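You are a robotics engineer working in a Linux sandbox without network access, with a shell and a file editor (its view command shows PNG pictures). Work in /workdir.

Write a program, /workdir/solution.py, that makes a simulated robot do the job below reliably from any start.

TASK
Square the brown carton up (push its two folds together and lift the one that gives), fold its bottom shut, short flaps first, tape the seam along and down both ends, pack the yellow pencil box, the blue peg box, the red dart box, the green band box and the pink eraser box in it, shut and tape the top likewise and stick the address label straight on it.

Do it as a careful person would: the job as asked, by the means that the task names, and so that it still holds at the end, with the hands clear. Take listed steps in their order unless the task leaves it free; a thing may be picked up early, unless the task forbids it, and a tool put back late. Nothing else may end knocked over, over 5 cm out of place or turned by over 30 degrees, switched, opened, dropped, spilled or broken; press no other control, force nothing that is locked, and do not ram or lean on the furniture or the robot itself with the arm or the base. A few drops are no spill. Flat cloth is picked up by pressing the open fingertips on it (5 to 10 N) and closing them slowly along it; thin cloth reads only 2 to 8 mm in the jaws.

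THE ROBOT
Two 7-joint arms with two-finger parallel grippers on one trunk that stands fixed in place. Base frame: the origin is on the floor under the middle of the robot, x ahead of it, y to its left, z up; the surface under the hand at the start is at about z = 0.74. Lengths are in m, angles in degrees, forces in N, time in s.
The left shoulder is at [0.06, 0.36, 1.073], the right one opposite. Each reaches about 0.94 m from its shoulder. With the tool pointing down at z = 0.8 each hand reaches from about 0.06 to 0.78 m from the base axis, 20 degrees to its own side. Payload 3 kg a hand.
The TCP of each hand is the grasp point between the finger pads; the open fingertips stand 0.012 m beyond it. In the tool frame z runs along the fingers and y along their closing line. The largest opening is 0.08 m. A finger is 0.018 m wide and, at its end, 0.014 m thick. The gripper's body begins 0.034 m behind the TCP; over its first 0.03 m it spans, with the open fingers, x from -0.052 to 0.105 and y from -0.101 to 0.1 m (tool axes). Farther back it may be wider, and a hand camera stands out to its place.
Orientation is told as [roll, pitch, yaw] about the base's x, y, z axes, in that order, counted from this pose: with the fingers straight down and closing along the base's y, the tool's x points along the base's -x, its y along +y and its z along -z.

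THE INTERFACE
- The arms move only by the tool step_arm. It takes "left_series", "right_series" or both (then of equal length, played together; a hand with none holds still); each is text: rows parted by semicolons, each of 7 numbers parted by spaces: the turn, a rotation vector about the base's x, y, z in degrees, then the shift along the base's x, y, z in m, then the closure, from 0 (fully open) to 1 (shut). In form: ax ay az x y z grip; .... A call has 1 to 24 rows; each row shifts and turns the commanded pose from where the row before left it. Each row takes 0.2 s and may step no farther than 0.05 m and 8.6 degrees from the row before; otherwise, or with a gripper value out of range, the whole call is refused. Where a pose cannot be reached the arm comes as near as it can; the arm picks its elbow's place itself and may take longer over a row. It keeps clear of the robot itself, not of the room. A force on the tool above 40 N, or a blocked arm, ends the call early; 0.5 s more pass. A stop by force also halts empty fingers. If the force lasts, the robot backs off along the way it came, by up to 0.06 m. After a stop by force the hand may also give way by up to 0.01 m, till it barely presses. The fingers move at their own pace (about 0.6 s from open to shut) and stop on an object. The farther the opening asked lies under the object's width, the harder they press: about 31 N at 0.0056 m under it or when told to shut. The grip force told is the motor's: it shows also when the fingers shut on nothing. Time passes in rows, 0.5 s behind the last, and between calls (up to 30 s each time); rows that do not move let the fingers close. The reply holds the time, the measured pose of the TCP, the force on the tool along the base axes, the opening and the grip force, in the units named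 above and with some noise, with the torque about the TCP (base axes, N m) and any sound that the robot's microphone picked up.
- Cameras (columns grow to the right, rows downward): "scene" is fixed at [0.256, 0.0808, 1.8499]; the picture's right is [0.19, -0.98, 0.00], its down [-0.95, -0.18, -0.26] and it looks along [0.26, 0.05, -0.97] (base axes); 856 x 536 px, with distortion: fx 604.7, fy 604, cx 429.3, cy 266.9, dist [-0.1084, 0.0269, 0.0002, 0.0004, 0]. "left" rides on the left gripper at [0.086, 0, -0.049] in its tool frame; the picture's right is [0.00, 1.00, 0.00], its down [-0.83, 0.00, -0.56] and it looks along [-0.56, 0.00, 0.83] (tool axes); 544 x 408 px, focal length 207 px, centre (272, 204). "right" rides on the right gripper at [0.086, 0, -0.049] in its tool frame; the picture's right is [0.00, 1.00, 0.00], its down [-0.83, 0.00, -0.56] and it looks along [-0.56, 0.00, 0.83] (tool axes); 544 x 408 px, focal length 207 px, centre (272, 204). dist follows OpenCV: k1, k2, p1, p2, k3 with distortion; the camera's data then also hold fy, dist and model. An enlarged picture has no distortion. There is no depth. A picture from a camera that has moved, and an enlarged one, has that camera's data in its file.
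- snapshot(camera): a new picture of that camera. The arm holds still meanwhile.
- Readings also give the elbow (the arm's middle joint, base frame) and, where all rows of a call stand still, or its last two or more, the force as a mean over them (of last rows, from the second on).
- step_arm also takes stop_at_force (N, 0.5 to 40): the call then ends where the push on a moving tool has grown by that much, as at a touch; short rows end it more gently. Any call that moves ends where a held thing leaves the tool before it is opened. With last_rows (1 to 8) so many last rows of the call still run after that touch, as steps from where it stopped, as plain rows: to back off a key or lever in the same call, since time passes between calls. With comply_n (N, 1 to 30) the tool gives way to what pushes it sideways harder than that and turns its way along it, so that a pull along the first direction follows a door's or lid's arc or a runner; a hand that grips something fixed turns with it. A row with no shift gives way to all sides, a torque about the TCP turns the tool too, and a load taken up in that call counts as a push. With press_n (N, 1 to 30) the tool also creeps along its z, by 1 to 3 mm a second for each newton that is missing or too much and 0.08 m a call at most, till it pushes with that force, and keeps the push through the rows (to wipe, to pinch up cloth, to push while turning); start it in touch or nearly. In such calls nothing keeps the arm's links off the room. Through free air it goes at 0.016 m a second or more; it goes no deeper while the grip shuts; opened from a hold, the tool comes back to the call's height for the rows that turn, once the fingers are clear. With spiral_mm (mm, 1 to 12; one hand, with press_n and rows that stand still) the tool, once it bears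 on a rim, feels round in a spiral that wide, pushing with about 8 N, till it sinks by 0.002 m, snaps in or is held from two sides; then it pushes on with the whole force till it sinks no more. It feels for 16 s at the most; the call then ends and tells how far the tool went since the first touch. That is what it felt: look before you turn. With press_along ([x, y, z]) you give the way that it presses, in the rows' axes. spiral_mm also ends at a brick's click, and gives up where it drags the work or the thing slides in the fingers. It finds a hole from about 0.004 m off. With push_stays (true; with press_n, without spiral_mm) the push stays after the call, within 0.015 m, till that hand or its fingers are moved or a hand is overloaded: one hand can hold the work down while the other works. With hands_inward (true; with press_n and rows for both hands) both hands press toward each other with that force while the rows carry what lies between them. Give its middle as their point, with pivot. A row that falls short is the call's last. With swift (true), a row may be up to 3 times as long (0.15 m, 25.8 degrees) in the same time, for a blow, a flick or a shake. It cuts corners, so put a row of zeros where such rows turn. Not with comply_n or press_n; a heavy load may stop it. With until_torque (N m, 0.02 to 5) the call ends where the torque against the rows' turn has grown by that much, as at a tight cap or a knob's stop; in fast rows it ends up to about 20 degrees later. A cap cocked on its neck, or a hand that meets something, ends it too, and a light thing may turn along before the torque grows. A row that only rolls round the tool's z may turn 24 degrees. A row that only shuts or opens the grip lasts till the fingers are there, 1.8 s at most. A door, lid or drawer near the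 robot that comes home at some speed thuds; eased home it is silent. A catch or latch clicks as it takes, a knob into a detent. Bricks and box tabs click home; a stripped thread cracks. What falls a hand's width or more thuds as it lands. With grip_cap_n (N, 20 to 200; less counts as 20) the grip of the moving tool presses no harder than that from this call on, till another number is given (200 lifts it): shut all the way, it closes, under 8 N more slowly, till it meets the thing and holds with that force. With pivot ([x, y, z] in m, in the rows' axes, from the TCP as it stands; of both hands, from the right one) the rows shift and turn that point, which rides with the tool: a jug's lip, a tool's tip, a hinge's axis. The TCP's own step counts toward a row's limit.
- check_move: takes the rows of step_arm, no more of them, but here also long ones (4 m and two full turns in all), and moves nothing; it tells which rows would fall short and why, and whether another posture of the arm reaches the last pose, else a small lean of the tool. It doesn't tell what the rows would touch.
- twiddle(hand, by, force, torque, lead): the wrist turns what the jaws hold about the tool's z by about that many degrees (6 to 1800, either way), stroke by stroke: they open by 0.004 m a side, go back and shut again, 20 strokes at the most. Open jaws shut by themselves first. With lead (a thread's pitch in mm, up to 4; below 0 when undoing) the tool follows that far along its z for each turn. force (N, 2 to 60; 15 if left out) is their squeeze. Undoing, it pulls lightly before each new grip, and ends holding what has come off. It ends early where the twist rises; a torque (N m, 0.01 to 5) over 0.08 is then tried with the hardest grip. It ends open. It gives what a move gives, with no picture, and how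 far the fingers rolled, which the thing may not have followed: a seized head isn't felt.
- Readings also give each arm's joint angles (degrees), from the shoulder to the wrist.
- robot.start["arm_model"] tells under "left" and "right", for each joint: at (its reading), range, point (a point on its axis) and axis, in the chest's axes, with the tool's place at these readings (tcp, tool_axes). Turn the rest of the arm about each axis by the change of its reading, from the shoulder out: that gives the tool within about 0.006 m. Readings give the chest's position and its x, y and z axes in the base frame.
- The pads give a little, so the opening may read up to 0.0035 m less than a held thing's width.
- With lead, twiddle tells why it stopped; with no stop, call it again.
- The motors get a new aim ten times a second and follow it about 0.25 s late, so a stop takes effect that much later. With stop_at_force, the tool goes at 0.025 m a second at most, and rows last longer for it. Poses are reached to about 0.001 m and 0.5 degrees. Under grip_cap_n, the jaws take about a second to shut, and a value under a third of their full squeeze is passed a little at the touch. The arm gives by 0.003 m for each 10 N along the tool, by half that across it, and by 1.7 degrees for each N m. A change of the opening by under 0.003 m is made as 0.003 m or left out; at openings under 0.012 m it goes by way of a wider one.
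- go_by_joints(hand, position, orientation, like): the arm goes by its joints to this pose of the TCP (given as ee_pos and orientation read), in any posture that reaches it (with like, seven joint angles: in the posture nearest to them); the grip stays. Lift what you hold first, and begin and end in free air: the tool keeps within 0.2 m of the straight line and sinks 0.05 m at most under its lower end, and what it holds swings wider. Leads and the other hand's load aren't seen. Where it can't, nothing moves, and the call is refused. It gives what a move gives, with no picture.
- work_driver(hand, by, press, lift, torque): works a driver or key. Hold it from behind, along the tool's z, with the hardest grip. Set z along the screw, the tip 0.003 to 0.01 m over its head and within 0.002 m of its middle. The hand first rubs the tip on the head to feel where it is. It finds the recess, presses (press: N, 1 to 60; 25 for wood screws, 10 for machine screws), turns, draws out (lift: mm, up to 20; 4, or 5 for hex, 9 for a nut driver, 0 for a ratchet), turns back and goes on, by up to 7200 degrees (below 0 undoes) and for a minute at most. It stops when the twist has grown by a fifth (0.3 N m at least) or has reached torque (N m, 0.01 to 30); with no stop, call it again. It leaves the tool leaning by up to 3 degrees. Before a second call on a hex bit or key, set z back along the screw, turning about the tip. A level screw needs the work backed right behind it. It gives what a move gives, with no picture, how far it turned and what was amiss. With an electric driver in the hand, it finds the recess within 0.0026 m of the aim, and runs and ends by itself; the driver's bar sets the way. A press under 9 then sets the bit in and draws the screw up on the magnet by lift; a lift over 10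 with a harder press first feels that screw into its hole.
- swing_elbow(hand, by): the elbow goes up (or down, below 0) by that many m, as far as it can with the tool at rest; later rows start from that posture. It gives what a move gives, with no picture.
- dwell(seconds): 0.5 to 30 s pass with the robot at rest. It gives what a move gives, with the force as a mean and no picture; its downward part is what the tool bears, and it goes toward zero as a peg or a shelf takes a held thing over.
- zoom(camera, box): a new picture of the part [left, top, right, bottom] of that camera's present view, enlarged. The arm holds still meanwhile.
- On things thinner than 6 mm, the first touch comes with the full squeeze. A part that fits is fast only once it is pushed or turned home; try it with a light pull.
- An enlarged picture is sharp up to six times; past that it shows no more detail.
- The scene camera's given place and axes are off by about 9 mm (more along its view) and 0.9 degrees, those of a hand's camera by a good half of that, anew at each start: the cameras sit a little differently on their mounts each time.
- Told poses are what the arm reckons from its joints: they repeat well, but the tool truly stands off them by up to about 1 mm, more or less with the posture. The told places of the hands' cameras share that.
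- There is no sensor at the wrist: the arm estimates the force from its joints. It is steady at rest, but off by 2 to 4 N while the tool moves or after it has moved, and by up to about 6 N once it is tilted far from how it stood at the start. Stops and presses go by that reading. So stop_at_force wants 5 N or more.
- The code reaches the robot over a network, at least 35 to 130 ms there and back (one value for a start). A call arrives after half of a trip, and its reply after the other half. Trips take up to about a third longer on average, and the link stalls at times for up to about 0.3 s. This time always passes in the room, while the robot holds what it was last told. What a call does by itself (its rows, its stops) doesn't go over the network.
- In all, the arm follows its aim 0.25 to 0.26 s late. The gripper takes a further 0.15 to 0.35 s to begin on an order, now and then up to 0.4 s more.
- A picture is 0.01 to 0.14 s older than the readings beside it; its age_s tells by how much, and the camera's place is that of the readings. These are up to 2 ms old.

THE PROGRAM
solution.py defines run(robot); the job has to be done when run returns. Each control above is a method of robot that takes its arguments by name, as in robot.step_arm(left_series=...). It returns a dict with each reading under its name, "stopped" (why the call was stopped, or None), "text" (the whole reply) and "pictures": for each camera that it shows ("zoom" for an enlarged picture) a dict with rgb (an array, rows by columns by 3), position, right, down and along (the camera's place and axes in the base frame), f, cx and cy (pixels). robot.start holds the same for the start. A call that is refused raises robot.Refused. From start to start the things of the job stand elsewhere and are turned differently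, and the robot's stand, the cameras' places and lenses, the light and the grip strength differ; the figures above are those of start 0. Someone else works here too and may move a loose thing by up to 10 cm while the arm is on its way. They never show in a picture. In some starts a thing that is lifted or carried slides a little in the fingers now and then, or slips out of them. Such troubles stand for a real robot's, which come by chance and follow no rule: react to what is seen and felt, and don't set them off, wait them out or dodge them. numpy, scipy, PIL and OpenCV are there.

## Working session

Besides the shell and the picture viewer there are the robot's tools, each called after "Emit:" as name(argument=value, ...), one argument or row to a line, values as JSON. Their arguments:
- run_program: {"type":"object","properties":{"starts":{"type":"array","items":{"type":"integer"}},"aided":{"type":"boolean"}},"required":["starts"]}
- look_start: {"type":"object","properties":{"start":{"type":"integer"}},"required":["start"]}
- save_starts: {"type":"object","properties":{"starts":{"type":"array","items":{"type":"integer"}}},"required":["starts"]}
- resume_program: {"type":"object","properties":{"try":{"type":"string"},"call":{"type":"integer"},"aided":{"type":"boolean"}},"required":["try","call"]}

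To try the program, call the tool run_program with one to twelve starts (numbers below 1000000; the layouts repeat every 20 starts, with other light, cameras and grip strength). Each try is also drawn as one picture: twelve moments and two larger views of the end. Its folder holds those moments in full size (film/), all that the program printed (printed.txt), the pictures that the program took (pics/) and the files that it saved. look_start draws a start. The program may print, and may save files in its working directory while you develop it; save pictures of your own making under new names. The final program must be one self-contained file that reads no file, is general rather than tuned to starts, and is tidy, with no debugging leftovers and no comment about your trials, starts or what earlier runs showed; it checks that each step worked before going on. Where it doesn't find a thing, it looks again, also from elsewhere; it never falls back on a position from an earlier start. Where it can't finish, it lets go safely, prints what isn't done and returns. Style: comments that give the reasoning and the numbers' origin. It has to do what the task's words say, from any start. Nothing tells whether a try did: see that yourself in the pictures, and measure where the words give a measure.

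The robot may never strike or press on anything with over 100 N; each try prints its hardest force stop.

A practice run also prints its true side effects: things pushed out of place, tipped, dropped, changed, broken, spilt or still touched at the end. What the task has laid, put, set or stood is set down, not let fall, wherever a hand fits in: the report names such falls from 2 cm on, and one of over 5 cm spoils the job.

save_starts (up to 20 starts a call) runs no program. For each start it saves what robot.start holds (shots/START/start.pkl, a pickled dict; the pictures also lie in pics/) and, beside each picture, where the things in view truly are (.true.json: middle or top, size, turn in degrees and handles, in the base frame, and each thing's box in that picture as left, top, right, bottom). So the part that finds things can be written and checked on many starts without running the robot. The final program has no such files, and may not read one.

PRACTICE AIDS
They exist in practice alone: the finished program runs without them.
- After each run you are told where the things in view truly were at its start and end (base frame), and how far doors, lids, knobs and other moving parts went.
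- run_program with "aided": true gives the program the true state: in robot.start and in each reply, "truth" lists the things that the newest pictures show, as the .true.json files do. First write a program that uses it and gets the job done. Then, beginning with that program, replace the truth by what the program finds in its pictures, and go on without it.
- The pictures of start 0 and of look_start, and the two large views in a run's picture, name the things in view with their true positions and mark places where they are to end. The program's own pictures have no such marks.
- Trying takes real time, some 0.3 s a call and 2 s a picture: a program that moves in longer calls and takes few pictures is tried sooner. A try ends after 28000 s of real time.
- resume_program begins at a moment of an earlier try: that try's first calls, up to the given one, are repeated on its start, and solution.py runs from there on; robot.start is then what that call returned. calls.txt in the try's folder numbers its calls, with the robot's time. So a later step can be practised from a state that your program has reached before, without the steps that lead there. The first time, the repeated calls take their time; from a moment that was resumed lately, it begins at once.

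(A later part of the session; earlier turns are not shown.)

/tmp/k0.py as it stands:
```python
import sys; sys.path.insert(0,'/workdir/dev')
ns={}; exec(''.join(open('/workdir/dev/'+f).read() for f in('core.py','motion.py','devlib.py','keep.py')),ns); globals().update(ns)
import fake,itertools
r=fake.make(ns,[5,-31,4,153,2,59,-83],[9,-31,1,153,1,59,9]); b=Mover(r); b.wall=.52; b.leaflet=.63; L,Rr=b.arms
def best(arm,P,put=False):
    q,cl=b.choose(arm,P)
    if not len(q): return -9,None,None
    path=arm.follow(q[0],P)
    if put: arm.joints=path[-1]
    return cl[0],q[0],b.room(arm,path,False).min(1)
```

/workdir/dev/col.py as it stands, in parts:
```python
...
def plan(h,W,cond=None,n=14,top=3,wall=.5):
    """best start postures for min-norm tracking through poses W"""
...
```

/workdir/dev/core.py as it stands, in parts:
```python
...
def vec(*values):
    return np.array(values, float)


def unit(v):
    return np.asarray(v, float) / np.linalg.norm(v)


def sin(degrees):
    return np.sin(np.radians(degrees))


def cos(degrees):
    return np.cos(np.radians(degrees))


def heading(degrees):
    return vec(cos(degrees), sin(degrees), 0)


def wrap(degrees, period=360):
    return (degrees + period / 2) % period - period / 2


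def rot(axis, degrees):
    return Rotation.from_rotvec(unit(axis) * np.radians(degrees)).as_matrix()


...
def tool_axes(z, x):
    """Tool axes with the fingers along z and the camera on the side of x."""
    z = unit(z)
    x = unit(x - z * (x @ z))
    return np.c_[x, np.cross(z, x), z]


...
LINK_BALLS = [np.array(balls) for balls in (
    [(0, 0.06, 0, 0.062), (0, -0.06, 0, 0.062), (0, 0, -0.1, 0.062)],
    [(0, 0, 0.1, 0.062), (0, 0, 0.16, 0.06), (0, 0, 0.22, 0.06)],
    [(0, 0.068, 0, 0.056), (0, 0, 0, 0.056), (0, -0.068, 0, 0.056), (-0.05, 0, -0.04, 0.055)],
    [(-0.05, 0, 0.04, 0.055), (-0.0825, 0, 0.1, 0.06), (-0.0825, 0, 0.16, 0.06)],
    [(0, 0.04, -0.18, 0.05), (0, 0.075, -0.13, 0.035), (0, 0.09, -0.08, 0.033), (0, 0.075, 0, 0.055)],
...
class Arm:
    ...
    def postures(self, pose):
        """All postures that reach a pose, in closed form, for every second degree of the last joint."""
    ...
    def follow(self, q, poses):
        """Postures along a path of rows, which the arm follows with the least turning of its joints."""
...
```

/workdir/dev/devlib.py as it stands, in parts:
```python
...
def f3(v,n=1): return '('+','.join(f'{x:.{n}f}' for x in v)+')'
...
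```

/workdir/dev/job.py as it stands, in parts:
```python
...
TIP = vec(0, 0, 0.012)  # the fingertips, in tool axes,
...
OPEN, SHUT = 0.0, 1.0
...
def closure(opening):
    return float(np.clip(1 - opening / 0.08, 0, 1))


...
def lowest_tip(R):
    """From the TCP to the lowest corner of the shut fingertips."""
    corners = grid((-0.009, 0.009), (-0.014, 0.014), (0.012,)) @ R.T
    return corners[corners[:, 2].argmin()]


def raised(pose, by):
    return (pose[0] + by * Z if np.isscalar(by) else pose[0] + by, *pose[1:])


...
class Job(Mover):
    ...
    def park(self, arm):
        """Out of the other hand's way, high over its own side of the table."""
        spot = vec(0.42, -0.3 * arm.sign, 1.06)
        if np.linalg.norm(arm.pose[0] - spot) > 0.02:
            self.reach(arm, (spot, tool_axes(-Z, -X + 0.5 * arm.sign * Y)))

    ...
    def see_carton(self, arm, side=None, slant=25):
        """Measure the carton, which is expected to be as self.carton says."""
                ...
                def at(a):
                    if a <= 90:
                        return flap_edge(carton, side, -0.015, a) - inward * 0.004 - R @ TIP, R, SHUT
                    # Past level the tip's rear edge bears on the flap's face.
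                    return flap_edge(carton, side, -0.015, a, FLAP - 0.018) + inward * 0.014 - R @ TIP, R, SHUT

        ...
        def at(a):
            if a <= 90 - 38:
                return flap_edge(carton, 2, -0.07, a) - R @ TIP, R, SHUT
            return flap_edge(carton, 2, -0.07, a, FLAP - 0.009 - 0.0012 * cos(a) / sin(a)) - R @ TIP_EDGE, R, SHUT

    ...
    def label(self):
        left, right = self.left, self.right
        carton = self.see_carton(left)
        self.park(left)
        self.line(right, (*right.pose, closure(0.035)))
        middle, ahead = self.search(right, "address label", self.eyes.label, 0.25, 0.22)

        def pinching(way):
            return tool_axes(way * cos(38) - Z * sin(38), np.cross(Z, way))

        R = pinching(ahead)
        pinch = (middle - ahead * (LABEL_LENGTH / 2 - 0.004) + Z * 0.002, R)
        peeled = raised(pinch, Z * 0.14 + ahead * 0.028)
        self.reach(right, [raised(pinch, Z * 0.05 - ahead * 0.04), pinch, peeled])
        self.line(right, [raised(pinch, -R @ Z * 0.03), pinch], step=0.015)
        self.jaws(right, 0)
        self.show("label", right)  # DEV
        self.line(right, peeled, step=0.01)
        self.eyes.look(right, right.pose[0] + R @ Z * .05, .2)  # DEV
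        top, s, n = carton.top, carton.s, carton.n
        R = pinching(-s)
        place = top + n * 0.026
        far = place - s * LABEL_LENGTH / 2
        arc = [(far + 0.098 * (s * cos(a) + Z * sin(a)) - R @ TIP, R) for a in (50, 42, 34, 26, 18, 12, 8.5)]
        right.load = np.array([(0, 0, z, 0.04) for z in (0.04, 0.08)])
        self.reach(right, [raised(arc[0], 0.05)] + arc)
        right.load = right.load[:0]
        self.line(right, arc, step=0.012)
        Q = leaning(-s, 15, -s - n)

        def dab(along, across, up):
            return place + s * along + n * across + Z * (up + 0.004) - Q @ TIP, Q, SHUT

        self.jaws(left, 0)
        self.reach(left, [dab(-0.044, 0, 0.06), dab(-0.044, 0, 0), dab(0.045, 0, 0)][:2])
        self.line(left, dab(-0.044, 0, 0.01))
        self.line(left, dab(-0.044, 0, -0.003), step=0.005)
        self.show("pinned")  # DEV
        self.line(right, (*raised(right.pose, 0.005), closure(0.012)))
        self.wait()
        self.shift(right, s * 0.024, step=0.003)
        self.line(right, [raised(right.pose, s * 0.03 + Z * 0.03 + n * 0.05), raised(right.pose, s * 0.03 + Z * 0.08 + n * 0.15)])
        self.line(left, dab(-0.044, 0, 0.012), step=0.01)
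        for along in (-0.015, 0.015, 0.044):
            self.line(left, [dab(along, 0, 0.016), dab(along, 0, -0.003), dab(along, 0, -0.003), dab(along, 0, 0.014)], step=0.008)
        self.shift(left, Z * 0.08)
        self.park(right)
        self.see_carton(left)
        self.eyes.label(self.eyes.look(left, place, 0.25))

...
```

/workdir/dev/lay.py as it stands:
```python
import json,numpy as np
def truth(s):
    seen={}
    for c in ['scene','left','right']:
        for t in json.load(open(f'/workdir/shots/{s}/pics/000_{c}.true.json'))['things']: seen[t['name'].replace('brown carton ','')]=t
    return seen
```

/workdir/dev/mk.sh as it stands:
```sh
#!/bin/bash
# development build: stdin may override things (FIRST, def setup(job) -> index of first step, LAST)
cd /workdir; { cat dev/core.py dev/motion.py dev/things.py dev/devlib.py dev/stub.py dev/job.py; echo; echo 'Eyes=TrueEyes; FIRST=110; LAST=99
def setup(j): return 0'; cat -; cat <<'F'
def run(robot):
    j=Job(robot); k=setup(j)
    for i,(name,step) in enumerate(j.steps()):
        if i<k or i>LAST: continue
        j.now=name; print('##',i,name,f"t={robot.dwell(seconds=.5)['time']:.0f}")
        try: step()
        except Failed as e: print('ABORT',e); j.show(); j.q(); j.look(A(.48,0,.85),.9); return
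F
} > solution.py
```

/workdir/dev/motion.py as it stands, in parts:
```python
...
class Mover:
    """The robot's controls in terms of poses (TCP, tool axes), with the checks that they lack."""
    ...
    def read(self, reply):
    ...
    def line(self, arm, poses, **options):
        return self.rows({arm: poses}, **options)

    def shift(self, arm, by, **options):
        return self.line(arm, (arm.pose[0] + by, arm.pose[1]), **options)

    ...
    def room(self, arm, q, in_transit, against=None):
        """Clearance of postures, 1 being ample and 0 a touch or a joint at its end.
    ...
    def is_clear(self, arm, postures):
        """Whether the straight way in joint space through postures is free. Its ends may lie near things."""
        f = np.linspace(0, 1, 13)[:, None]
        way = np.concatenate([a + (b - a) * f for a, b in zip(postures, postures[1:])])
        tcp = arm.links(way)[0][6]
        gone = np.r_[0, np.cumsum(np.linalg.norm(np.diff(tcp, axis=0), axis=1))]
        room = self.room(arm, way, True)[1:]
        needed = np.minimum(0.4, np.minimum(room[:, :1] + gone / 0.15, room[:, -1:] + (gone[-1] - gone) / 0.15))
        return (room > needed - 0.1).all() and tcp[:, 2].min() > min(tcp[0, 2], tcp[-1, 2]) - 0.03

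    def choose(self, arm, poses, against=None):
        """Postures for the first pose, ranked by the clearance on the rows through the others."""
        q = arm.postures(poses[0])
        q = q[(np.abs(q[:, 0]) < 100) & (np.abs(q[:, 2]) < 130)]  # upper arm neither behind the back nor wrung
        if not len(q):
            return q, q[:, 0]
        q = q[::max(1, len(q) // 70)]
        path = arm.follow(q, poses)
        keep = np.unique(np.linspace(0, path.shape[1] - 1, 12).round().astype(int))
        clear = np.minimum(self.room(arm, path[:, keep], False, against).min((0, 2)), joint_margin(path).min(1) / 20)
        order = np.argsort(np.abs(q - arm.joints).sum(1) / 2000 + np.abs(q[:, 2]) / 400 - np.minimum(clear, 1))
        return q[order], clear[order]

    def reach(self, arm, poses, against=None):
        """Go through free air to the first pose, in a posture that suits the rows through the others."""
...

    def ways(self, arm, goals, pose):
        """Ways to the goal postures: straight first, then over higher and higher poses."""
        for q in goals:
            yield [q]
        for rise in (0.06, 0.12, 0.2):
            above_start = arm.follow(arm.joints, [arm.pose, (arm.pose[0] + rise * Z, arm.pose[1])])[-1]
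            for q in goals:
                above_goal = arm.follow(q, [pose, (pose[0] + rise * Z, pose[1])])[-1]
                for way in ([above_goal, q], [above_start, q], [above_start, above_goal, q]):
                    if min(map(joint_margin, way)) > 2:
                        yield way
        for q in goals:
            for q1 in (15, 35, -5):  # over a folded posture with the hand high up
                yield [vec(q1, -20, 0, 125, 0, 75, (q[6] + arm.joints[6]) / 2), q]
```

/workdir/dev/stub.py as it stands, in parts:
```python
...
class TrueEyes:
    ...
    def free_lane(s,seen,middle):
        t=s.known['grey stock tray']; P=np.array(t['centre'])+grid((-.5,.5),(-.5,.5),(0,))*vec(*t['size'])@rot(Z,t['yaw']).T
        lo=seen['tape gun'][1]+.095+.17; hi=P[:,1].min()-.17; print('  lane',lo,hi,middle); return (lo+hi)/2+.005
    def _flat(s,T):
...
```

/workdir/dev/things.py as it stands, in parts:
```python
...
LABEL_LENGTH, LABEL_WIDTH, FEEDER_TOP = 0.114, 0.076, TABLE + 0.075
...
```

```bash
cd /workdir; cat > /tmp/k1.py <<'E'
exec(open('/tmp/k0.py').read())
from lay import truth
b.leaflet=.63; L.joints=vec(20,-20,0,130,0,70,-60)
for psi,t in((0,38),(15,40),(25,42),(35,44),(45,46)):
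  for k in (1,-1):
    o=[]
    for i in range(20):
        T=truth(i)['address label']; a=heading(wrap(T['yaw']+90,180)); m=np.array(T['centre'])
        R=tool_axes(a*cos(t)-Z*sin(t),k*np.cross(Z,a))@rot(Y,psi*k); p=m-a*.053
        q,c=b.choose(Rr,[(p-a*.04+Z*.05,R),(p,R),(p+Z*.14+a*.028,R)]); o.append(c.max(initial=-9))
    lay=[]
    for cx in(.44,.48,.52):
        R=tool_axes(X*cos(t)-Z*sin(t),k*Y)@rot(Y,psi*k); q,c=b.choose(Rr,[(vec(cx-.02,.02,.97),R),(vec(cx-.05,.02,.86),R)]); lay.append(c.max(initial=-9))
    low=(LINK_BALLS[-1][:,:3]@R.T)[:,2]-LINK_BALLS[-1][:,3]
    print(psi,t,k,f3(R[:,2],2),f3(o,1),f3(lay,1),round(low.min(),3))
E
python3 /tmp/k1.py
```

```text
0 38 1 (0.79,0.00,-0.62) (0.6,1.1,0.2,0.1,1.0,0.3,1.4,0.2,0.6,1.1,-9.0,0.9,-0.3,0.6,0.4,0.1,0.5,0.5,0.5,0.2) (1.6,1.8,2.0) -0.053
0 38 -1 (0.79,0.00,-0.62) (0.6,1.1,0.2,0.1,1.0,0.3,1.4,0.1,0.5,1.0,-9.0,0.9,-0.3,0.3,0.2,0.1,0.3,0.4,0.5,0.2) (1.6,1.8,2.0) -0.053
15 40 1 (0.74,0.26,-0.62) (0.9,0.9,1.0,0.6,0.8,0.8,1.2,1.0,1.1,1.0,-9.0,0.6,0.5,1.2,1.1,0.7,1.3,0.9,0.9,1.1) (1.6,1.7,1.6) -0.051
15 40 -1 (0.74,0.26,-0.62) (0.9,0.5,0.7,0.6,0.5,0.8,1.0,1.0,1.1,0.7,-9.0,0.5,0.5,1.2,1.1,0.7,1.2,0.9,0.9,0.7) (1.5,1.6,1.6) -0.051
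25 42 1 (0.67,0.42,-0.61) (0.6,1.2,1.5,0.9,1.1,0.6,1.5,1.0,0.8,1.1,-0.4,0.8,0.8,0.9,1.0,0.9,1.3,0.6,0.5,1.4) (1.0,0.9,0.8) -0.049
25 42 -1 (0.67,0.42,-0.61) (0.5,0.8,1.1,0.9,0.8,0.6,1.2,1.0,0.6,0.9,-0.4,0.5,0.8,0.7,0.8,0.9,0.7,0.6,0.3,1.1) (1.0,0.9,0.8) -0.049
35 44 1 (0.59,0.57,-0.57) (0.8,1.6,1.5,0.4,1.5,0.6,1.8,0.8,0.9,1.4,-0.3,1.2,0.7,1.0,0.9,0.5,1.2,0.7,0.8,1.4) (0.3,0.3,0.4) -0.05
35 44 -1 (0.59,0.57,-0.57) (0.7,1.2,1.0,0.4,1.2,0.3,1.5,0.6,0.7,1.1,-0.3,0.8,0.7,0.8,0.7,0.4,0.9,0.4,0.5,1.0) (0.3,0.3,0.4) -0.05
45 46 1 (0.49,0.71,-0.51) (1.2,1.6,1.5,0.7,1.6,0.9,1.6,1.0,1.2,1.6,-0.1,1.5,0.6,1.3,1.2,0.8,1.4,1.0,1.1,1.4) (0.0,0.2,0.5) -0.051
45 46 -1 (0.49,0.71,-0.51) (0.9,1.5,1.2,0.4,1.5,0.7,1.6,0.8,0.9,1.4,-0.1,1.2,0.4,1.0,0.9,0.5,1.2,0.7,0.8,1.2) (0.0,0.2,0.5) -0.051
```

```bash
cd /workdir; cat > /tmp/k1.py <<'E'
exec(open('/tmp/k0.py').read())
from lay import truth
b.leaflet=.63; L.joints=vec(10,-30,0,140,0,70,-60)
for psi,t in((0,55),(15,55),(25,50),(25,58),(35,52),(45,52),(55,45),(60,50),(75,48),(-30,45),(-60,48),(-85,48)):
    o=[];k=1
    for i in (10,12,3,5,18,2):
        T=truth(i)['address label']; a=heading(wrap(T['yaw']+90,180)); m=np.array(T['centre'])
        R=tool_axes(a*cos(t)-Z*sin(t),k*np.cross(Z,a))@rot(Y,psi*k); p=m-a*.053
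        c,q,r=best(Rr,[(p-a*.03+Z*.02,R),(p,R),(p+Z*.14+a*.028,R)]); o.append(c)
        if i==10: r10=r
    lay=[]
    for cx in(.44,.48,.52):
        R=tool_axes(X*cos(t)-Z*sin(t),k*Y)@rot(Y,psi*k); c,q,r=best(Rr,[(vec(cx-.02,.02,.97),R),(vec(cx-.05,.02,.86),R)]); lay.append(c)
    low=(LINK_BALLS[-1][:,:3]@R.T)[:,2]-LINK_BALLS[-1][:,3]
    print(psi,t,f3(o,1),r10 is not None and f3(r10),f3(lay,1),f3(r),round(low.min(),3))
E
python3 /tmp/k1.py
```

```text
0 55 (-0.5,0.7,0.6,0.6,0.6,1.0) (-0.5,26.6,3.0,-0.5,8.8) (1.6,1.8,1.6) (1.6,15.3,3.0,7.4,3.7) -0.024
15 55 (0.0,0.7,0.8,0.7,0.5,1.7) (0.0,30.3,2.9,0.1,11.4) (1.6,1.8,1.9) (1.9,16.1,3.0,6.9,3.9) -0.026
25 50 (0.2,0.9,0.6,0.6,0.7,1.5) (0.2,30.9,2.3,0.2,11.8) (1.1,1.1,1.0) (1.0,16.7,3.0,5.4,4.1) -0.037
25 58 (0.4,0.6,0.5,0.6,0.7,1.6) (0.4,31.0,3.0,0.4,11.9) (1.2,1.2,1.1) (1.1,16.7,3.0,6.0,3.4) -0.023
35 52 (0.6,0.6,0.6,0.8,0.9,1.6) (0.6,31.1,1.5,1.2,11.9) (0.6,0.8,0.9) (0.9,17.5,2.8,4.9,3.9) -0.037
45 52 (0.1,0.8,0.8,1.0,1.1,1.7) (0.1,27.6,2.5,1.0,9.5) (0.4,0.5,0.8) (0.8,18.2,3.0,5.4,4.7) -0.042
55 45 (0.4,0.9,0.9,0.9,0.9,0.9) (0.4,30.3,0.9,2.5,11.0) (0.4,0.6,0.9) (0.9,19.0,2.4,5.9,5.3) -0.058
60 50 (0.5,0.7,0.7,0.7,0.7,0.7) (0.5,30.6,0.7,2.6,11.6) (0.8,1.0,1.3) (1.3,19.4,2.2,6.2,5.4) -0.054
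75 48 (-0.5,-0.5,-0.5,-0.5,-0.5,-0.5) (1.0,31.3,-0.5,2.8,12.1) (1.0,1.0,1.0) (1.8,19.5,1.0,6.7,6.1) -0.067
-30 45 (0.4,0.9,0.6,0.4,0.1,1.5) (0.4,20.7,2.3,0.5,6.0) (2.0,1.5,1.2) (2.1,13.2,3.0,8.3,1.2) -0.046
-60 48 (0.5,0.7,0.6,0.6,0.7,0.7) (0.5,27.4,0.7,3.1,9.1) (1.0,0.8,0.3) (1.7,9.7,2.2,9.2,0.3) -0.061
-85 48 (-1.3,-1.3,-1.3,-1.3,-1.3,-1.3) (1.2,26.8,-1.3,4.3,8.0) (0.2,0.2,0.2) (1.4,8.4,0.2,9.1,0.6) -0.09
```

```bash
cd /workdir; python3 - <<'E'
s=open('dev/motion.py').read()
a=s.index('    def ways(self')
s=s[:a]+'''    def ways(self, arm, goals, pose):
        """Ways to the goal postures: straight first, then over higher poses, then by wider and wider detours."""
        yield from ([q] for q in goals)
        for rise in (0.06, 0.12, 0.2):
            above_start = arm.follow(arm.joints, [arm.pose, (arm.pose[0] + rise * Z, arm.pose[1])])[-1]
            for q in goals:
                above_goal = arm.follow(q, [pose, (pose[0] + rise * Z, pose[1])])[-1]
                yield from ([above_goal, q], [above_start, q], [above_start, above_goal, q])
        chance = np.random.default_rng(0)
        for spread in np.linspace(8, 50, 120):
            for q in goals[:3]:
                ends = [arm.follow(p, [at, (at[0] + 0.05 * Z, at[1])])[-1] for p, at in ((arm.joints, arm.pose), (q, pose))]
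                yield [ends[0], np.mean(ends, 0) + chance.normal(0, spread, 7), ends[1], q]
'''
s=s.replace('''        f = np.linspace(0, 1, 13)[:, None]
        way = np.concatenate([a + (b - a) * f for a, b in zip(postures, postures[1:])])
''','''        if min(map(joint_margin, postures[1:])) < 2:
            return False
        way = np.concatenate([np.linspace(a, b, 4 + int(np.abs(b - a).max() / 5)) for a, b in zip(postures, postures[1:])])
''')
s=s.replace("np.abs(q[:, 2]) / 400","np.abs(q[:, 2]) / 300")
open('dev/motion.py','w').write(s)
s=open('dev/job.py').read()
a=s.index('        def pinching(way)'); b=s.index('        self.line(right, [raised(pinch, -R @ Z')
s=s[:a]+'''        # The fingers slant down by 40 degrees or more, else the hand would meet the table. Close to the
        # shoulder they must slant more, and come from the side.
        for pitch, side in ((40, 15), (46, 25), (52, 35)):
            def pinching(way):
                return tool_axes(way * cos(pitch) - Z * sin(pitch), np.cross(Z, way)) @ rot(Y, side)

            R = pinching(ahead)
            pinch = (middle - ahead * (LABEL_LENGTH / 2 - 0.014) + Z * 0.001 - R @ TIP, R)
            peeled = raised(pinch, Z * 0.14 + ahead * 0.028)
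            way = [raised(pinch, -R @ Z * 0.04), pinch, peeled]
            if self.choose(right, way)[1].max(initial=0) > 0.45:
                break
        print("  ", pitch, side)  # DEV
        self.reach(right, way)
'''+s[b:]
s=s.replace("self.line(right, [raised(pinch, -R @ Z * 0.03), pinch], step=0.015)","self.line(right, pinch, step=0.012)").replace("closure(0.035)","closure(0.04)")
s=s.replace("spot = vec(0.42, -0.3 * arm.sign, 1.06)","spot = vec(0.45, -0.42 if arm is self.right else 0.32, 1.08)")
open('dev/job.py','w').write(s)
s=open('dev/stub.py').read()
s=s.replace("print('  lane',lo,hi,middle); return (lo+hi)/2+.005","return max((lo+hi)/2+.005,min(hi-.035,.05))")
open('dev/stub.py','w').write(s)
E
cat > dev/dryall.sh <<'E'
cd /workdir; (python3 dev/dryjob.py 0 1 2 3 4 5 6 7 8 9 > /tmp/a.txt 2>&1 & python3 dev/dryjob.py 10 11 12 13 14 15 16 17 18 19 > /tmp/b.txt 2>&1; wait); cat /tmp/a.txt /tmp/b.txt | awk '/^##/{s=$2} /LAYOUT/{printf "%s:%s/%s ",$2,$4,$6} /ABORT|Error/{print "\n"s": "$0} /!plan.*\(.*-[0-9]\.[0-9][0-9][,)].*->/{print "\n"s": "substr($0,1,110)} /!audit/&&s!=12{print "\n"s": "substr($0,1,120)}' | cut -c1-250
E
dev/mk.sh </dev/null; bash dev/dryall.sh
```

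```text
0:6/536 1:6/545 2:6/546 
13: ABORT the right arm finds no clear way to [ 0.45 -0.42  1.08]
3:8/531 4:7/552 
11:   !audit left lim/wall/free/own/other (1.20,-1.67,2.94,4.11,0.25) (0.434,0.163,0.963) (-91,27,115,150,-30,44,-39)

13: ABORT the right arm finds no clear way to [ 0.45 -0.42  1.08]
5:8/555 6:5/530 7:6/556 8:5/536 
13:   !audit right lim/wall/free/own/other (-0.11,17.55,2.34,0.69,0.67) (0.357,-0.134,0.943) (-3,-27,49,161,-166,11,-63)

13: ABORT the right arm finds no clear way to [ 0.45 -0.42  1.08]
9:7/531 
13:   !plan left label (2.73,4.40,3.03,8.27,-0.37) (1.0,0.0,0.0,1.0,0.5) (2,21,35,119,-3,56,-93) -> (3,24,34,119,-

13: ABORT the left arm finds no clear way to [0.49 0.03 0.91]
10:6/511 11:6/548 12:7/549 13:4/536 14:5/548 15:6/537 16:6/529 17:6/547 18:6/561 19:6/545 
```

```bash
cd /workdir; cat > /tmp/k1.py <<'E'
exec(open('/tmp/k0.py').read()); exec(open('dev/things.py').read())
def leaning(outward, degrees, camera): return tool_axes(-outward * sin(degrees) - Z * cos(degrees), camera)
s,n=-X,-Y; b.wall=.52
for cx in (.44,.5):
  top=vec(cx,.05,.8363); place=top+n*.026; far=place-s*.057; b.leaflet=cx+.19
  for t,psi in((40,15),(46,25),(52,35)):
    L.joints=vec(10,-30,0,140,0,70,-60)
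    R=tool_axes(-s*cos(t)-Z*sin(t),Y)@rot(Y,psi); arc=[(far+.098*(s*cos(a)+Z*sin(a))-R@vec(0,0,.012),R) for a in(50,8.5)]
    ex=[(arc[1][0]+s*.024,R),(arc[1][0]+s*.04+Z*.08+n*.1,R)]
    c,q,r=best(Rr,arc+ex); Rr.joints=Rr.follow(q,arc)[-1]; o=[]
    for lean,out,cam in((15,-s,-s-n),(28,-s,-s-n),(28,unit(-s-n),-s-n),(28,unit(-s-n),-s-.3*n),(20,-s,-s),(28,-s,-s),(30,-n,-n)):
        Q=leaning(out,lean,cam); p=place-s*.044-Q@vec(0,0,.012); c2,q2,r2=best(L,[(p+Z*.06,Q),(p,Q)]); o.append(c2)
        P=L.follow(q2,[(p+Z*.06,Q),(p,Q)]); o[-1]=(round(c2,1),round(float(b.room(L,P,True)[2].min()),1))
    print(cx,t,round(c,1),f3(q,0),o)
E
python3 /tmp/k1.py; python3 dev/dryjob.py 5 | grep -A3 '## 11'
```

```text
0.44 40 0.9 (-18,14,65,142,-122,36,-123) [(np.float64(0.3), 0.5), (np.float64(0.6), 0.5), (np.float64(0.5), 0.5), (np.float64(0.4), 0.5), (np.float64(0.2), 0.5), (np.float64(0.5), 0.5), (np.float64(-0.4), 0.4)]
0.44 46 0.6 (59,8,-15,136,-150,14,-87) [(np.float64(-0.1), 0.5), (np.float64(0.4), 0.5), (np.float64(0.3), 0.5), (np.float64(0.3), 0.5), (np.float64(0.0), 0.5), (np.float64(0.3), 0.5), (np.float64(-0.2), 0.4)]
0.44 52 0.6 (-44,49,79,141,-141,29,-137) [(np.float64(-0.4), 0.5), (np.float64(0.1), 0.5), (np.float64(0.1), 0.5), (np.float64(0.2), 0.5), (np.float64(-0.1), 0.5), (np.float64(0.1), 0.5), (np.float64(-0.1), 0.4)]
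0.5 40 1.1 (40,12,1,132,-127,22,-115) [(np.float64(0.3), 0.5), (np.float64(0.6), 0.5), (np.float64(0.5), 0.5), (np.float64(0.4), 0.5), (np.float64(0.2), 0.5), (np.float64(0.5), 0.5), (np.float64(-0.4), 0.4)]
0.5 46 1.0 (-31,34,69,134,-135,29,-133) [(np.float64(-0.1), 0.5), (np.float64(0.4), 0.5), (np.float64(0.3), 0.5), (np.float64(0.3), 0.5), (np.float64(0.0), 0.5), (np.float64(0.3), 0.5), (np.float64(-0.2), 0.4)]
0.5 52 0.8 (-47,71,79,136,-135,37,-163) [(np.float64(-0.4), 0.5), (np.float64(0.1), 0.5), (np.float64(0.1), 0.5), (np.float64(0.2), 0.5), (np.float64(-0.1), 0.5), (np.float64(0.1), 0.5), (np.float64(-0.1), 0.4)]
## 11 fold the top shut t=356
  !audit left lim/wall/free/own/other (1.20,-1.67,2.94,4.11,0.25) (0.434,0.163,0.963) (-91,27,115,150,-30,44,-39)
## 12 tape the top t=424
  !plan right tape (1.48,16.98,1.23,6.94,0.19) (0.4,0.0,0.4,1.0,1.0) (-30,56,70,100,72,43,67) -> (-43,60,79,127,85,37,32)
```

```bash
cd /workdir; python3 - <<'E'
s=open('dev/job.py').read()
s=s.replace("Q = leaning(-s, 15, -s - n)","Q = leaning(-s, 28, -s - n)").replace("Z * (up + 0.004) - Q @ TIP, Q, SHUT","Z * up - lowest_tip(Q), Q, SHUT")
s=s.replace("        right.load = np.array([(0, 0, z, 0.04) for z in (0.04, 0.08)])\n        self.reach(right, [raised(arc[0], 0.05)] + arc)","        away = [raised(arc[-1], Z * 0.005 + s * 0.024), raised(arc[-1], Z * 0.03 + s * 0.04 + n * 0.04),\n                raised(arc[-1], Z * 0.08 + s * 0.03 + n * 0.1)]\n        right.load = np.array([(0, 0, z, 0.04) for z in (0.04, 0.08)])\n        self.reach(right, [raised(arc[0], 0.05)] + arc + away)")
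a=s.index("        self.shift(right, s * 0.024, step=0.003)"); b=s.index("        self.line(left, dab(-0.044, 0, 0.012)")
s=s[:a]+"        self.line(right, away[0], step=0.003)\n        self.line(right, away[1:])\n"+s[b:]
open('dev/job.py','w').write(s)
E
dev/mk.sh <<'E'
_r=Mover.reach
def _reach(s,arm,poses,against=None):
    _r(s,arm,poses,against)
    if sys._getframe(1).f_code.co_name=='fold_right_flap' and arm is s.left:
        P=arm.follow(arm.joints,poses); print('  >>',np.round(P[::2]),np.round(s.room(arm,P,False)[1],1))
Mover.reach=_reach
E
python3 dev/dryjob.py 5 | grep -A9 '## 11'
```

```text
## 11 fold the top shut t=356
  >> [[-46.  -3.  82. 145.  12.  33. -61.]
 [-17.  18.  48. 145. -25.  22. -35.]
 [-35.   4.  70. 145.   0.  30. -52.]
 [-34. -16.  68. 146.  29.  41. -76.]
 [-29. -22.  58. 150.  34.  45. -85.]] [3.3 1.9 2.6 2.7 3.  3.  2.9 2.9 2.8]
  !audit left lim/wall/free/own/other (1.20,-1.67,2.94,4.11,0.25) (0.434,0.163,0.963) (-91,27,115,150,-30,44,-39)
## 12 tape the top t=424
  !plan right _reach (1.48,16.98,1.23,6.94,0.19) (0.4,0.0,0.4,1.0,1.0) (-30,56,70,100,72,43,67) -> (-43,60,79,127,85,37,32)
  !audit right lim/wall/free/own/other (0.51,17.83,-0.01,2.90,3.29) (0.166,0.037,0.880) (32,20,17,164,128,90,-74)
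```

```bash
cd /workdir; python3 - <<'E'
s=open('dev/motion.py').read()
s=s.replace('''        order = np.argsort(''','''        # A joint that whirls on a short row tells of a singular posture, where the model can't be trusted.
        clear = np.minimum(clear, (32 - np.abs(np.diff(path, axis=1)).max((1, 2), initial=0)) / 16)
        order = np.argsort(''')
open('dev/motion.py','w').write(s)
E
dev/mk.sh </dev/null; bash dev/dryall.sh
```

```text
0:8/545 
13: ABORT the right arm finds no clear way to [ 0.45 -0.42  1.08]
1:10/536 2:7/553 3:7/548 4:7/557 5:8/572 6:7/534 7:7/560 8:7/542 
13: ABORT the right arm finds no clear way to [ 0.45 -0.42  1.08]
9:9/530 
13:   !plan left label (3.05,4.40,3.03,8.54,-0.24) (1.0,1.0,0.0,1.0,0.5) (-2,26,38,112,2,69,-93) -> (-1,30,37,113,

13: ABORT the left arm finds no clear way to [0.48 0.03 0.91]
10:6/516 11:7/556 12:7/548 13:7/541 14:6/550 15:7/559 16:6/534 17:6/552 18:7/553 19:6/545 
```

```bash
cd /workdir; python3 - <<'E'
s=open('dev/job.py').read()
s=s.replace("dab(-0.044, 0,","dab(-0.048, -0.02,").replace(", dab(0.045, 0, 0)][:2])","])")
s=s.replace("        self.park(right)\n        self.see_carton(left)\n        self.eyes.label","        self.see_carton(left)\n        self.eyes.label")
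s=s.replace("raised(arc[-1], Z * 0.08 + s * 0.03 + n * 0.1)]","raised(arc[-1], Z * 0.12 + n * 0.16)]")
open('dev/job.py','w').write(s)
E
dev/mk.sh </dev/null; bash dev/dryall.sh
```

```text
0:7/543 1:7/549 2:6/552 3:7/549 4:5/556 5:6/574 6:6/533 7:7/558 8:7/540 9:6/543 10:9/556 11:5/553 12:4/546 13:5/539 14:6/550 15:7/556 16:6/534 17:5/550 18:5/551 19:6/550 
```

Emit:
run_program(
  starts=[8,11,13],
  aided=true,
)

```text
start 8: the program ran to its end; ended at 506 s after 319 calls; force stops 1, the hardest at 40 N; side effects: kit carton back top is still touched; kit carton front top is still touched; kit gun is still touched; picture: runs/063_start8/film.png
truly, at the start (base frame, m): brown carton middle [0.478, 0.02, 0.742], turned -90.0 degrees; yellow pencil box middle [0.41, 0.441, 0.754], turned 4.0 degrees; brown carton inside top [0.438, 0.02, 0.813], turned -90.0 degrees; blue peg box middle [0.413, 0.356, 0.76], turned 4.0 degrees; red dart box middle [0.422, 0.272, 0.755], turned 4.0 degrees; green band box middle [0.521, 0.415, 0.761], turned 4.0 degrees; pink eraser box middle [0.528, 0.315, 0.757], turned 4.0 degrees; address label middle [0.522, -0.485, 0.815], turned -90.0 degrees; brown carton back top flap middle [0.559, -0.12, 0.751], turned to 0.0 degrees (shut 90.0, open 0.0); brown carton front top flap middle [0.559, 0.02, 0.742], turned to 0.0 degrees (shut 90.0, open 0.0); brown carton left top flap middle [0.555, 0.05, 0.748], turned to 0.0 degrees (shut 90.0, open 0.0); brown carton back wall middle [0.478, -0.12, 0.751], turned to 178.0 degrees (shut 90.0, open 0.0); brown carton left wall middle [0.478, 0.05, 0.748], turned to 2.0 degrees (shut 90.0, open 0.0); carton leaflet middle [0.788, -0.055, 0.873], turned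 -90.0 degrees; brown carton back bottom flap middle [0.397, -0.12, 0.751], turned to 0.0 degrees (shut 90.0, open 0.0); brown carton front bottom flap middle [0.397, 0.02, 0.742], turned to 0.0 degrees (shut 90.0, open 0.0)
truly, at the end (base frame, m): brown carton middle [0.462, 0.122, 0.787], turned 3.0 degrees; brown carton inside top [0.466, 0.051, 0.748], turned 3.0 degrees; blue peg box middle [0.463, 0.051, 0.759], turned -87.0 degrees; red dart box middle [0.417, 0.048, 0.758], turned -87.0 degrees; green band box middle [0.508, 0.052, 0.784], turned -87.0 degrees; pink eraser box middle [0.421, 0.05, 0.782], turned -87.0 degrees; address label middle [0.522, -0.485, 0.815], turned -90.0 degrees; brown carton left top flap middle [0.4, 0.047, 0.829], turned to 89.6 degrees (shut 90.0, open 0.0); brown carton left wall middle [0.364, 0.045, 0.787], turned to 89.8 degrees (shut 90.0, open 0.0); red tape gun middle [0.689, 0.064, 0.909], turned -177.0 degrees; brown carton back top flap middle [0.468, 0.014, 0.833], turned to 89.4 degrees (shut 90.0, open 0.0); brown carton front top flap middle [0.464, 0.087, 0.833], turned to 89.3 degrees (shut 90.0, open 0.0); brown carton left bottom flap middle [0.4, 0.047, 0.745], turned to 89.7 degrees (shut 90.0, open 0.0); brown carton back wall middle [0.47, -0.021, 0.787], turned to 90.2 degrees (shut 90.0, open 0.0); brown carton back bottom flap middle [0.468, 0.014, 0.742], turned to 90.0 degrees (shut 90.0, open 0.0); brown carton front bottom flap middle [0.464, 0.087, 0.742], turned to 90.0 degrees (shut 90.0, open 0.0)
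truly, parts that move: brown carton back top flap turns from 90 (shut) to 0 (open) degrees: 0 at the start, -0.3 to 90.3 on the way, 89.4 at the end; brown carton front top flap turns from 90 (shut) to 0 (open) degrees: 0 at the start, 0 to 90.3 on the way, 89.3 at the end; brown carton left top flap turns from 90 (shut) to 0 (open) degrees: 0 at the start, 0 to 108.7 on the way, 89.6 at the end; brown carton back wall turns from 90 (shut) to 0 (open) degrees: 178 at the start, 45 to 178 on the way, 90.2 at the end; brown carton left wall turns from 90 (shut) to 0 (open) degrees: 2 at the start, 2 to 135 on the way, 89.8 at the end; brown carton back bottom flap turns from 90 (shut) to 0 (open) degrees: 0 at the start, -1 to 90.3 on the way, 90 at the end; brown carton front bottom flap turns from 90 (shut) to 0 (open) degrees: 0 at the start, -1.3 to 90.3 on the way, 90 at the end; brown carton left bottom flap turns from 90 (shut) to 0 (open) degrees: 0 at the start, 0 to 109.5 on the way, 89.7 at the end
(424,48,873) e(0.0,0.2,-0.3) F(1.7,-0.8,0.3) w41.0 thud
   carton (0.472,0.050) d(0,0) yaw 3.1 skew 0.2 (0,0,-0,1)  
## 9 pack the green band box t=370
  !way left (10,3,-18,142,8,39,55) (14,3,-22,142,9,39,55)
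   0.0 0.0 0.0
[green band box] |L (525,401,772) e(0.1,0.1,0.0) F(1.0,-0.4,-0.6) w44.7
  !way left (35,8,-1,126,0,47,-53) (30,8,4,126,-1,46,-52)
[let go] |L (514,52,873) e(-0.4,-0.1,-0.3) F(0.6,-0.3,0.1) w52.7
  !way left (43,-6,-7,130,-1,56,-51) (34,-6,1,130,0,56,-52)
   carton (0.472,0.050) d(0,0) yaw 3.1 skew 0.2 (0,0,-0,1)  
## 10 pack the pink eraser box t=392
  !way left (9,3,-5,142,9,37,67) (16,4,-12,141,9,37,66)
   0.0 0.0 0.0
[pink eraser box] |L (533,303,764) e(0.0,0.1,0.2) F(2.0,-0.4,-0.9) w38.9
[let go] |L (426,48,873) e(-0.7,-0.3,0.1) F(0.1,-0.2,1.2) w46.9
   carton (0.472,0.050) d(0,0) yaw 3.1 skew 0.2 (0,0,-0,1)  
## 11 fold the top shut t=415
[short] |L (507,67,825) e(-0.9,-0.1,3.0) F(-0.6,0.2,8.5) w0.0
   carton (0.471,0.050) d(-1,0) yaw 3.2 skew -0.1 (0,55,-0,1)  
[short] |L (433,63,825) e(0.7,-0.1,3.0) F(0.8,-1.0,8.6) w0.0
   carton (0.471,0.050) d(0,-0) yaw 3.0 skew -0.2 (55,55,-0,1)  
  !way left (28,3,6,140,7,34,-59) (39,3,-5,140,8,34,-60)
[held] |L (470,83,844) e(0.4,-0.2,1.7) F(2.4,-0.1,4.2) w70.0
[36] |L (470,84,843) e(0.3,0.1,0.7) F(2.4,-0.6,3.4) w70.0 |R (544,13,902) e(0.4,-1.5,2.5) F(-1.5,-0.9,6.0) w0.0
[90] |R (542,45,853) e(0.5,0.1,2.1) F(2.0,3.0,4.6) w0.0
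  !way left (43,-6,-7,130,-1,56,-51) (36,-6,-1,130,-0,56,-51)
   carton (0.467,0.052) d(-4,2) yaw 4.5 skew -0.3 (86,86,44,1)  
[90] |L (394,50,852) e(0.4,-0.4,2.3) F(0.0,0.4,6.4) w0.0
   carton (0.466,0.050) d(-1,-2) yaw 3.4 skew -0.2 (86,86,46,46)  
[shut] |L (392,45,849) e(-0.4,-1.2,3.7) F(1.6,-2.7,10.7) w0.0
## 12 tape the top t=487
   carton (0.466,0.050) d(-0,0) yaw 3.6 skew 0.4 (90,90,90,90)  
  !way right (9,5,-7,151,2,32,1) (4,5,-2,150,1,33,2)
[gun] |R (462,-343,768) e(-0.5,-0.2,-0.1) F(-0.4,2.6,1.7) w21.9
  !plan right tape (1.39,16.95,1.47,7.49,0.19) (0.4,0.0,0.4,1.0,1.0) (-26,58,67,93,68,45,71) -> (-41,60,77,123,80,38,37)
   q (48,9,-6,149,-31,15,74) (28,35,-9,93,112,83,71)
ABORT the arm was stopped: stopped in row 5 (right hand): the force on the tool passed its limit at 40 N (the readings are from after the stop); the commanded pose is now the measured one
[] |L (393,45,850) e(-0.3,-1.1,4.7) F(0.1,-0.4,5.1) w0.0 |R (687,65,957) e(0.0,0.0,0.0) F(2.1,3.3,-5.2) w21.9
   q (48,9,-6,149,-30,15,74) (26,48,-8,90,114,86,61)
    {} [[0.462, 0.122, 0.787], 3.0, 90]

start 11: the program ran to its end; ended at 171 s after 108 calls; force stops 1, the hardest at 40 N; side effects: kit carton back bottom is still touched; kit carton front bottom is still touched; kit label feed is still touched; picture: runs/063_start11/film.png
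truly, at the start (base frame, m): brown carton middle [0.445, 0.065, 0.742], turned -50.0 degrees; yellow pencil box middle [0.645, 0.355, 0.754], turned -102.0 degrees; brown carton inside top [0.415, 0.039, 0.813], turned -50.0 degrees; blue peg box middle [0.562, 0.376, 0.76], turned -102.0 degrees; red dart box middle [0.479, 0.391, 0.755], turned -102.0 degrees; green band box middle [0.588, 0.256, 0.761], turned -102.0 degrees; pink eraser box middle [0.49, 0.277, 0.757], turned -102.0 degrees; address label middle [0.484, -0.485, 0.815], turned -77.0 degrees; brown carton back wall middle [0.536, -0.042, 0.751], turned to 178.0 degrees (shut 90.0, open 0.0); brown carton back bottom flap middle [0.474, -0.094, 0.751], turned to 0.0 degrees (shut 90.0, open 0.0); brown carton back top flap middle [0.598, 0.011, 0.751], turned to 0.0 degrees (shut 90.0, open 0.0); red tape gun middle [0.493, -0.31, 0.769], turned -1.0 degrees; brown carton front bottom flap middle [0.384, 0.012, 0.742], turned to 0.0 degrees (shut 90.0, open 0.0); carton leaflet middle [0.831, 0.004, 0.873], turned -90.0 degrees; brown carton left wall middle [0.426, 0.088, 0.748], turned to 2.0 degrees (shut 90.0, open 0.0); grey stock tray middle [0.552, 0.327, 0.746], turned -102.0 degrees
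truly, at the end (base frame, m): brown carton middle [0.499, 0.135, 0.856], turned 175.0 degrees; yellow pencil box middle [0.645, 0.355, 0.754], turned -102.0 degrees; brown carton inside top [0.493, 0.064, 0.896], turned 175.0 degrees; blue peg box middle [0.562, 0.376, 0.76], turned -102.0 degrees; red dart box middle [0.479, 0.391, 0.755], turned -102.0 degrees; green band box middle [0.588, 0.256, 0.761], turned -102.0 degrees; pink eraser box middle [0.49, 0.277, 0.757], turned -102.0 degrees; address label middle [0.484, -0.485, 0.815], turned -77.0 degrees; brown carton right bottom flap middle [0.427, 0.07, 0.898], turned to 89.6 degrees (shut 90.0, open 0.0); brown carton right wall middle [0.391, 0.073, 0.856], turned to 89.7 degrees (shut 90.0, open 0.0); red tape gun middle [0.493, -0.31, 0.769], turned -1.0 degrees; brown carton back bottom flap middle [0.49, 0.028, 0.903], turned to 88.8 degrees (shut 90.0, open 0.0); brown carton front bottom flap middle [0.496, 0.1, 0.903], turned to 88.8 degrees (shut 90.0, open 0.0); brown carton back wall middle [0.486, -0.008, 0.856], turned to 90.3 degrees (shut 90.0, open 0.0); brown carton left bottom flap middle [0.559, 0.058, 0.898], turned to 89.6 degrees (shut 90.0, open 0.0); brown carton right top flap middle [0.392, 0.073, 0.779], turned to 0.5 degrees (shut 90.0, open 0.0)
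truly, parts that move: brown carton back wall turns from 90 (shut) to 0 (open) degrees: 178 at the start, 45 to 178 on the way, 90.3 at the end; brown carton back bottom flap turns from 90 (shut) to 0 (open) degrees: 0 at the start, -0.9 to 90.3 on the way, 88.8 at the end; brown carton back top flap turns from 90 (shut) to 0 (open) degrees: 0 at the start, -0.1 to 0.7 on the way, 0.3 at the end; brown carton front bottom flap turns from 90 (shut) to 0 (open) degrees: 0 at the start, -1.3 to 90.3 on the way, 88.8 at the end; brown carton left wall turns from 90 (shut) to 0 (open) degrees: 2 at the start, 2 to 135 on the way, 89.7 at the end; brown carton left bottom flap turns from 90 (shut) to 0 (open) degrees: 0 at the start, 0 to 109.2 on the way, 89.6 at the end; brown carton left top flap turns from 90 (shut) to 0 (open) degrees: 0 at the start, 0 to 0 on the way, 0 at the end; brown carton front top flap turns from 90 (shut) to 0 (open) degrees: 0 at the start, 0 to 2.4 on the way, 1.2 at the end
## 0 look round t=2
  wall 0.548 leaflet 0.7344999999999999
## 1 square the carton t=22
[drag] |L (490,11,764) e(0.3,-0.3,8.2) F(-6.1,5.3,18.4) w79.8
[dragged] |L (494,-16,764) e(3.7,-0.1,8.2) F(2.1,4.6,14.1) w80.1
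[drag] |L (494,-17,764) e(0.3,-0.7,8.3) F(-5.9,2.0,17.4) w79.8
[dragged] |L (494,-18,764) e(3.5,-1.6,8.3) F(3.5,-1.0,13.0) w79.8
[push] |L (492,164,754) e(0.6,9.1,-0.2) F(-1.5,25.0,2.1) w56.0 |R (496,-194,755) e(0.6,-9.5,0.5) F(0.8,-24.0,4.0) w56.0
[32] |L (492,160,818) e(0.1,4.1,-0.2) F(-1.0,11.3,-1.1) w56.0 |R (495,-197,783) e(-0.3,-4.7,-1.7) F(0.4,-12.2,-2.1) w56.0
[143] |L (494,39,937) e(0.7,3.3,1.8) F(-1.8,9.1,5.1) w56.0 |R (495,-113,872) e(1.1,-4.1,0.4) F(1.0,-11.3,1.3) w56.0
  !way left (64,-4,-8,131,-32,43,77) (58,-4,-2,131,-31,43,77)
   carton (0.494,-0.071) d(0,-2) yaw 0.5 skew 13.5 (0,0,0,0)  
## 2 stand it bottom up t=71
[pinch] |L (387,-133,885) e(-0.0,0.1,-0.0) F(-2.5,-0.3,1.4) w3.2
[stood] |L (522,-19,965) e(-0.2,-0.9,0.8) F(-1.3,1.9,1.3) w3.2
   carton (0.490,0.050) d(-0,-0) yaw 3.1 skew 12.7 (0,0,-0,0)  
## 3 fold the bottom shut t=90
[short] |L (530,80,894) e(-0.5,-0.3,3.6) F(-4.1,1.8,8.2) w0.0
   carton (0.492,0.064) d(2,14) yaw -3.3 skew 3.1 (0,55,-0,-1)  
[short] |L (458,77,896) e(1.4,-0.2,5.0) F(2.4,-0.7,12.2) w0.0
   carton (0.490,0.064) d(-2,1) yaw -3.4 skew 2.7 (54,55,-1,-0)  
  !way left (43,-2,-13,135,6,46,-67) (29,-2,1,134,6,46,-67)
[held] |L (493,97,913) e(0.6,-0.3,1.6) F(-0.8,-0.6,5.2) w69.3
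  !way right (7,4,20,128,53,40,-99) (11,4,16,128,53,40,-99)
[36] |L (493,97,913) e(0.5,0.1,1.6) F(0.0,0.9,4.1) w69.6 |R (555,20,972) e(0.1,-0.1,4.1) F(-0.4,-2.3,7.8) w0.0
[90] |R (557,50,922) e(0.1,-0.7,2.1) F(0.8,-3.1,4.0) w0.0
   carton (0.492,0.065) d(1,1) yaw -3.3 skew 2.7 (88,84,45,-1)  
[90] |L (422,72,920) e(-0.0,-0.7,2.2) F(-2.5,-0.4,6.7) w0.0
   carton (0.493,0.064) d(1,-2) yaw -5.1 skew 0.1 (86,86,46,46)  
[shut] |L (419,69,918) e(0.2,-1.3,4.5) F(-0.8,-0.5,9.2) w0.0
## 4 tape the bottom t=162
   carton (0.493,0.064) d(0,1) yaw -5.3 skew -0.1 (90,90,90,90)  
  !way right (-3,4,7,152,1,32,5) (5,4,-0,152,1,32,5)
ABORT the arm was stopped: stopped in row 4 (right hand): the force on the tool passed its limit at 40 N (the readings are from after the stop); the commanded pose is now the measured one
[] |L (420,69,919) e(0.4,-1.3,6.1) F(-3.4,0.7,5.6) w0.0 |R (451,-327,773) e(0.0,0.0,0.0) F(-0.2,-0.7,0.5) w56.3
   q (34,-2,5,150,-17,23,49) (5,18,-0,151,2,20,4)
    {} [[0.499, 0.135, 0.856], 175.0, 90]

start 13: the program crashed; ended at 21 s after 15 calls; force stops 0; side effects: none; picture: runs/063_start13/film.png
truly, at the start (base frame, m): brown carton middle [0.528, 0.043, 0.742], turned -107.0 degrees; yellow pencil box middle [0.638, 0.315, 0.754], turned -155.0 degrees; brown carton inside top [0.49, 0.054, 0.813], turned -107.0 degrees; blue peg box middle [0.605, 0.394, 0.76], turned -155.0 degrees; red dart box middle [0.566, 0.469, 0.755], turned -155.0 degrees; green band box middle [0.525, 0.3, 0.761], turned -155.0 degrees; pink eraser box middle [0.482, 0.391, 0.757], turned -155.0 degrees; address label middle [0.537, -0.5, 0.815], turned -92.0 degrees; grey stock tray middle [0.56, 0.372, 0.746], turned -155.0 degrees; brown carton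 back top flap middle [0.566, -0.114, 0.751], turned to 0.0 degrees (shut 90.0, open 0.0); brown carton back wall middle [0.488, -0.091, 0.751], turned to 178.0 degrees (shut 90.0, open 0.0); brown carton left bottom flap middle [0.463, 0.094, 0.748], turned to 0.0 degrees (shut 90.0, open 0.0); brown carton back bottom flap middle [0.41, -0.068, 0.751], turned to 0.0 degrees (shut 90.0, open 0.0); red tape gun middle [0.564, -0.296, 0.769], turned -8.0 degrees; brown carton front bottom flap middle [0.45, 0.066, 0.742], turned to 0.0 degrees (shut 90.0, open 0.0); brown carton front top flap middle [0.606, 0.02, 0.742], turned to 0.0 degrees (shut 90.0, open 0.0)
truly, at the end (base frame, m): yellow pencil box middle [0.638, 0.315, 0.754], turned -155.0 degrees; brown carton inside top [0.49, 0.054, 0.813], turned -107.0 degrees; blue peg box middle [0.605, 0.394, 0.76], turned -155.0 degrees; red dart box middle [0.566, 0.469, 0.755], turned -155.0 degrees; green band box middle [0.525, 0.3, 0.761], turned -155.0 degrees; pink eraser box middle [0.482, 0.391, 0.757], turned -155.0 degrees; address label middle [0.537, -0.5, 0.815], turned -92.0 degrees; brown carton left bottom flap middle [0.463, 0.094, 0.748], turned to 0.0 degrees (shut 90.0, open 0.0); brown carton front bottom flap middle [0.45, 0.066, 0.742], turned to 0.0 degrees (shut 90.0, open 0.0); brown carton left wall middle [0.537, 0.072, 0.748], turned to 2.0 degrees (shut 90.0, open 0.0); brown carton left top flap middle [0.611, 0.05, 0.748], turned to 0.0 degrees (shut 90.0, open 0.0); label feeder middle [0.563, -0.501, 0.777], turned -92.0 degrees; brown carton back bottom flap middle [0.41, -0.068, 0.751], turned to 0.0 degrees (shut 90.0, open 0.0); brown carton front top flap middle [0.606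, 0.02, 0.742], turned to 0.0 degrees (shut 90.0, open 0.0); brown carton back wall middle [0.488, -0.091, 0.751], turned to 178.0 degrees (shut 90.0, open 0.0); red tape gun middle [0.564, -0.296, 0.769], turned -8.0 degrees
truly, parts that move: brown carton back top flap turns from 90 (shut) to 0 (open) degrees: 0 at the start, 0 to 0 on the way, 0 at the end; brown carton back wall turns from 90 (shut) to 0 (open) degrees: 178 at the start, 178 to 178 on the way, 178 at the end; brown carton left bottom flap turns from 90 (shut) to 0 (open) degrees: 0 at the start, 0 to 0 on the way, 0 at the end; brown carton back bottom flap turns from 90 (shut) to 0 (open) degrees: 0 at the start, 0 to 0 on the way, 0 at the end; brown carton front bottom flap turns from 90 (shut) to 0 (open) degrees: 0 at the start, 0 to 0 on the way, 0 at the end; brown carton front top flap turns from 90 (shut) to 0 (open) degrees: 0 at the start, 0 to 0 on the way, 0 at the end; brown carton left wall turns from 90 (shut) to 0 (open) degrees: 2 at the start, 2 to 2 on the way, 2 at the end; brown carton left top flap turns from 90 (shut) to 0 (open) degrees: 0 at the start, 0 to 0 on the way, 0 at the end
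## 0 look round t=2
  !way left (-42,-18,63,136,34,53,-63) (-37,-16,60,136,32,52,-61)
Traceback (most recent call last):
  File "solution.py", line 1129, in run
    try: step()
         ~~~~^^
  File "solution.py", line 688, in survey
    self.wall, self.leaflet = self.eyes.bounds(views)
                              ~~~~~~~~~~~~~~~~^^^^^^^
  File "solution.py", line 505, in bounds
    l=K['carton leaflet']; foot=l['centre'][0]-.0965-abs(.2*sin(l['yaw']+90))*.5
      ~^^^^^^^^^^^^^^^^^^
KeyError: 'carton leaflet'
```

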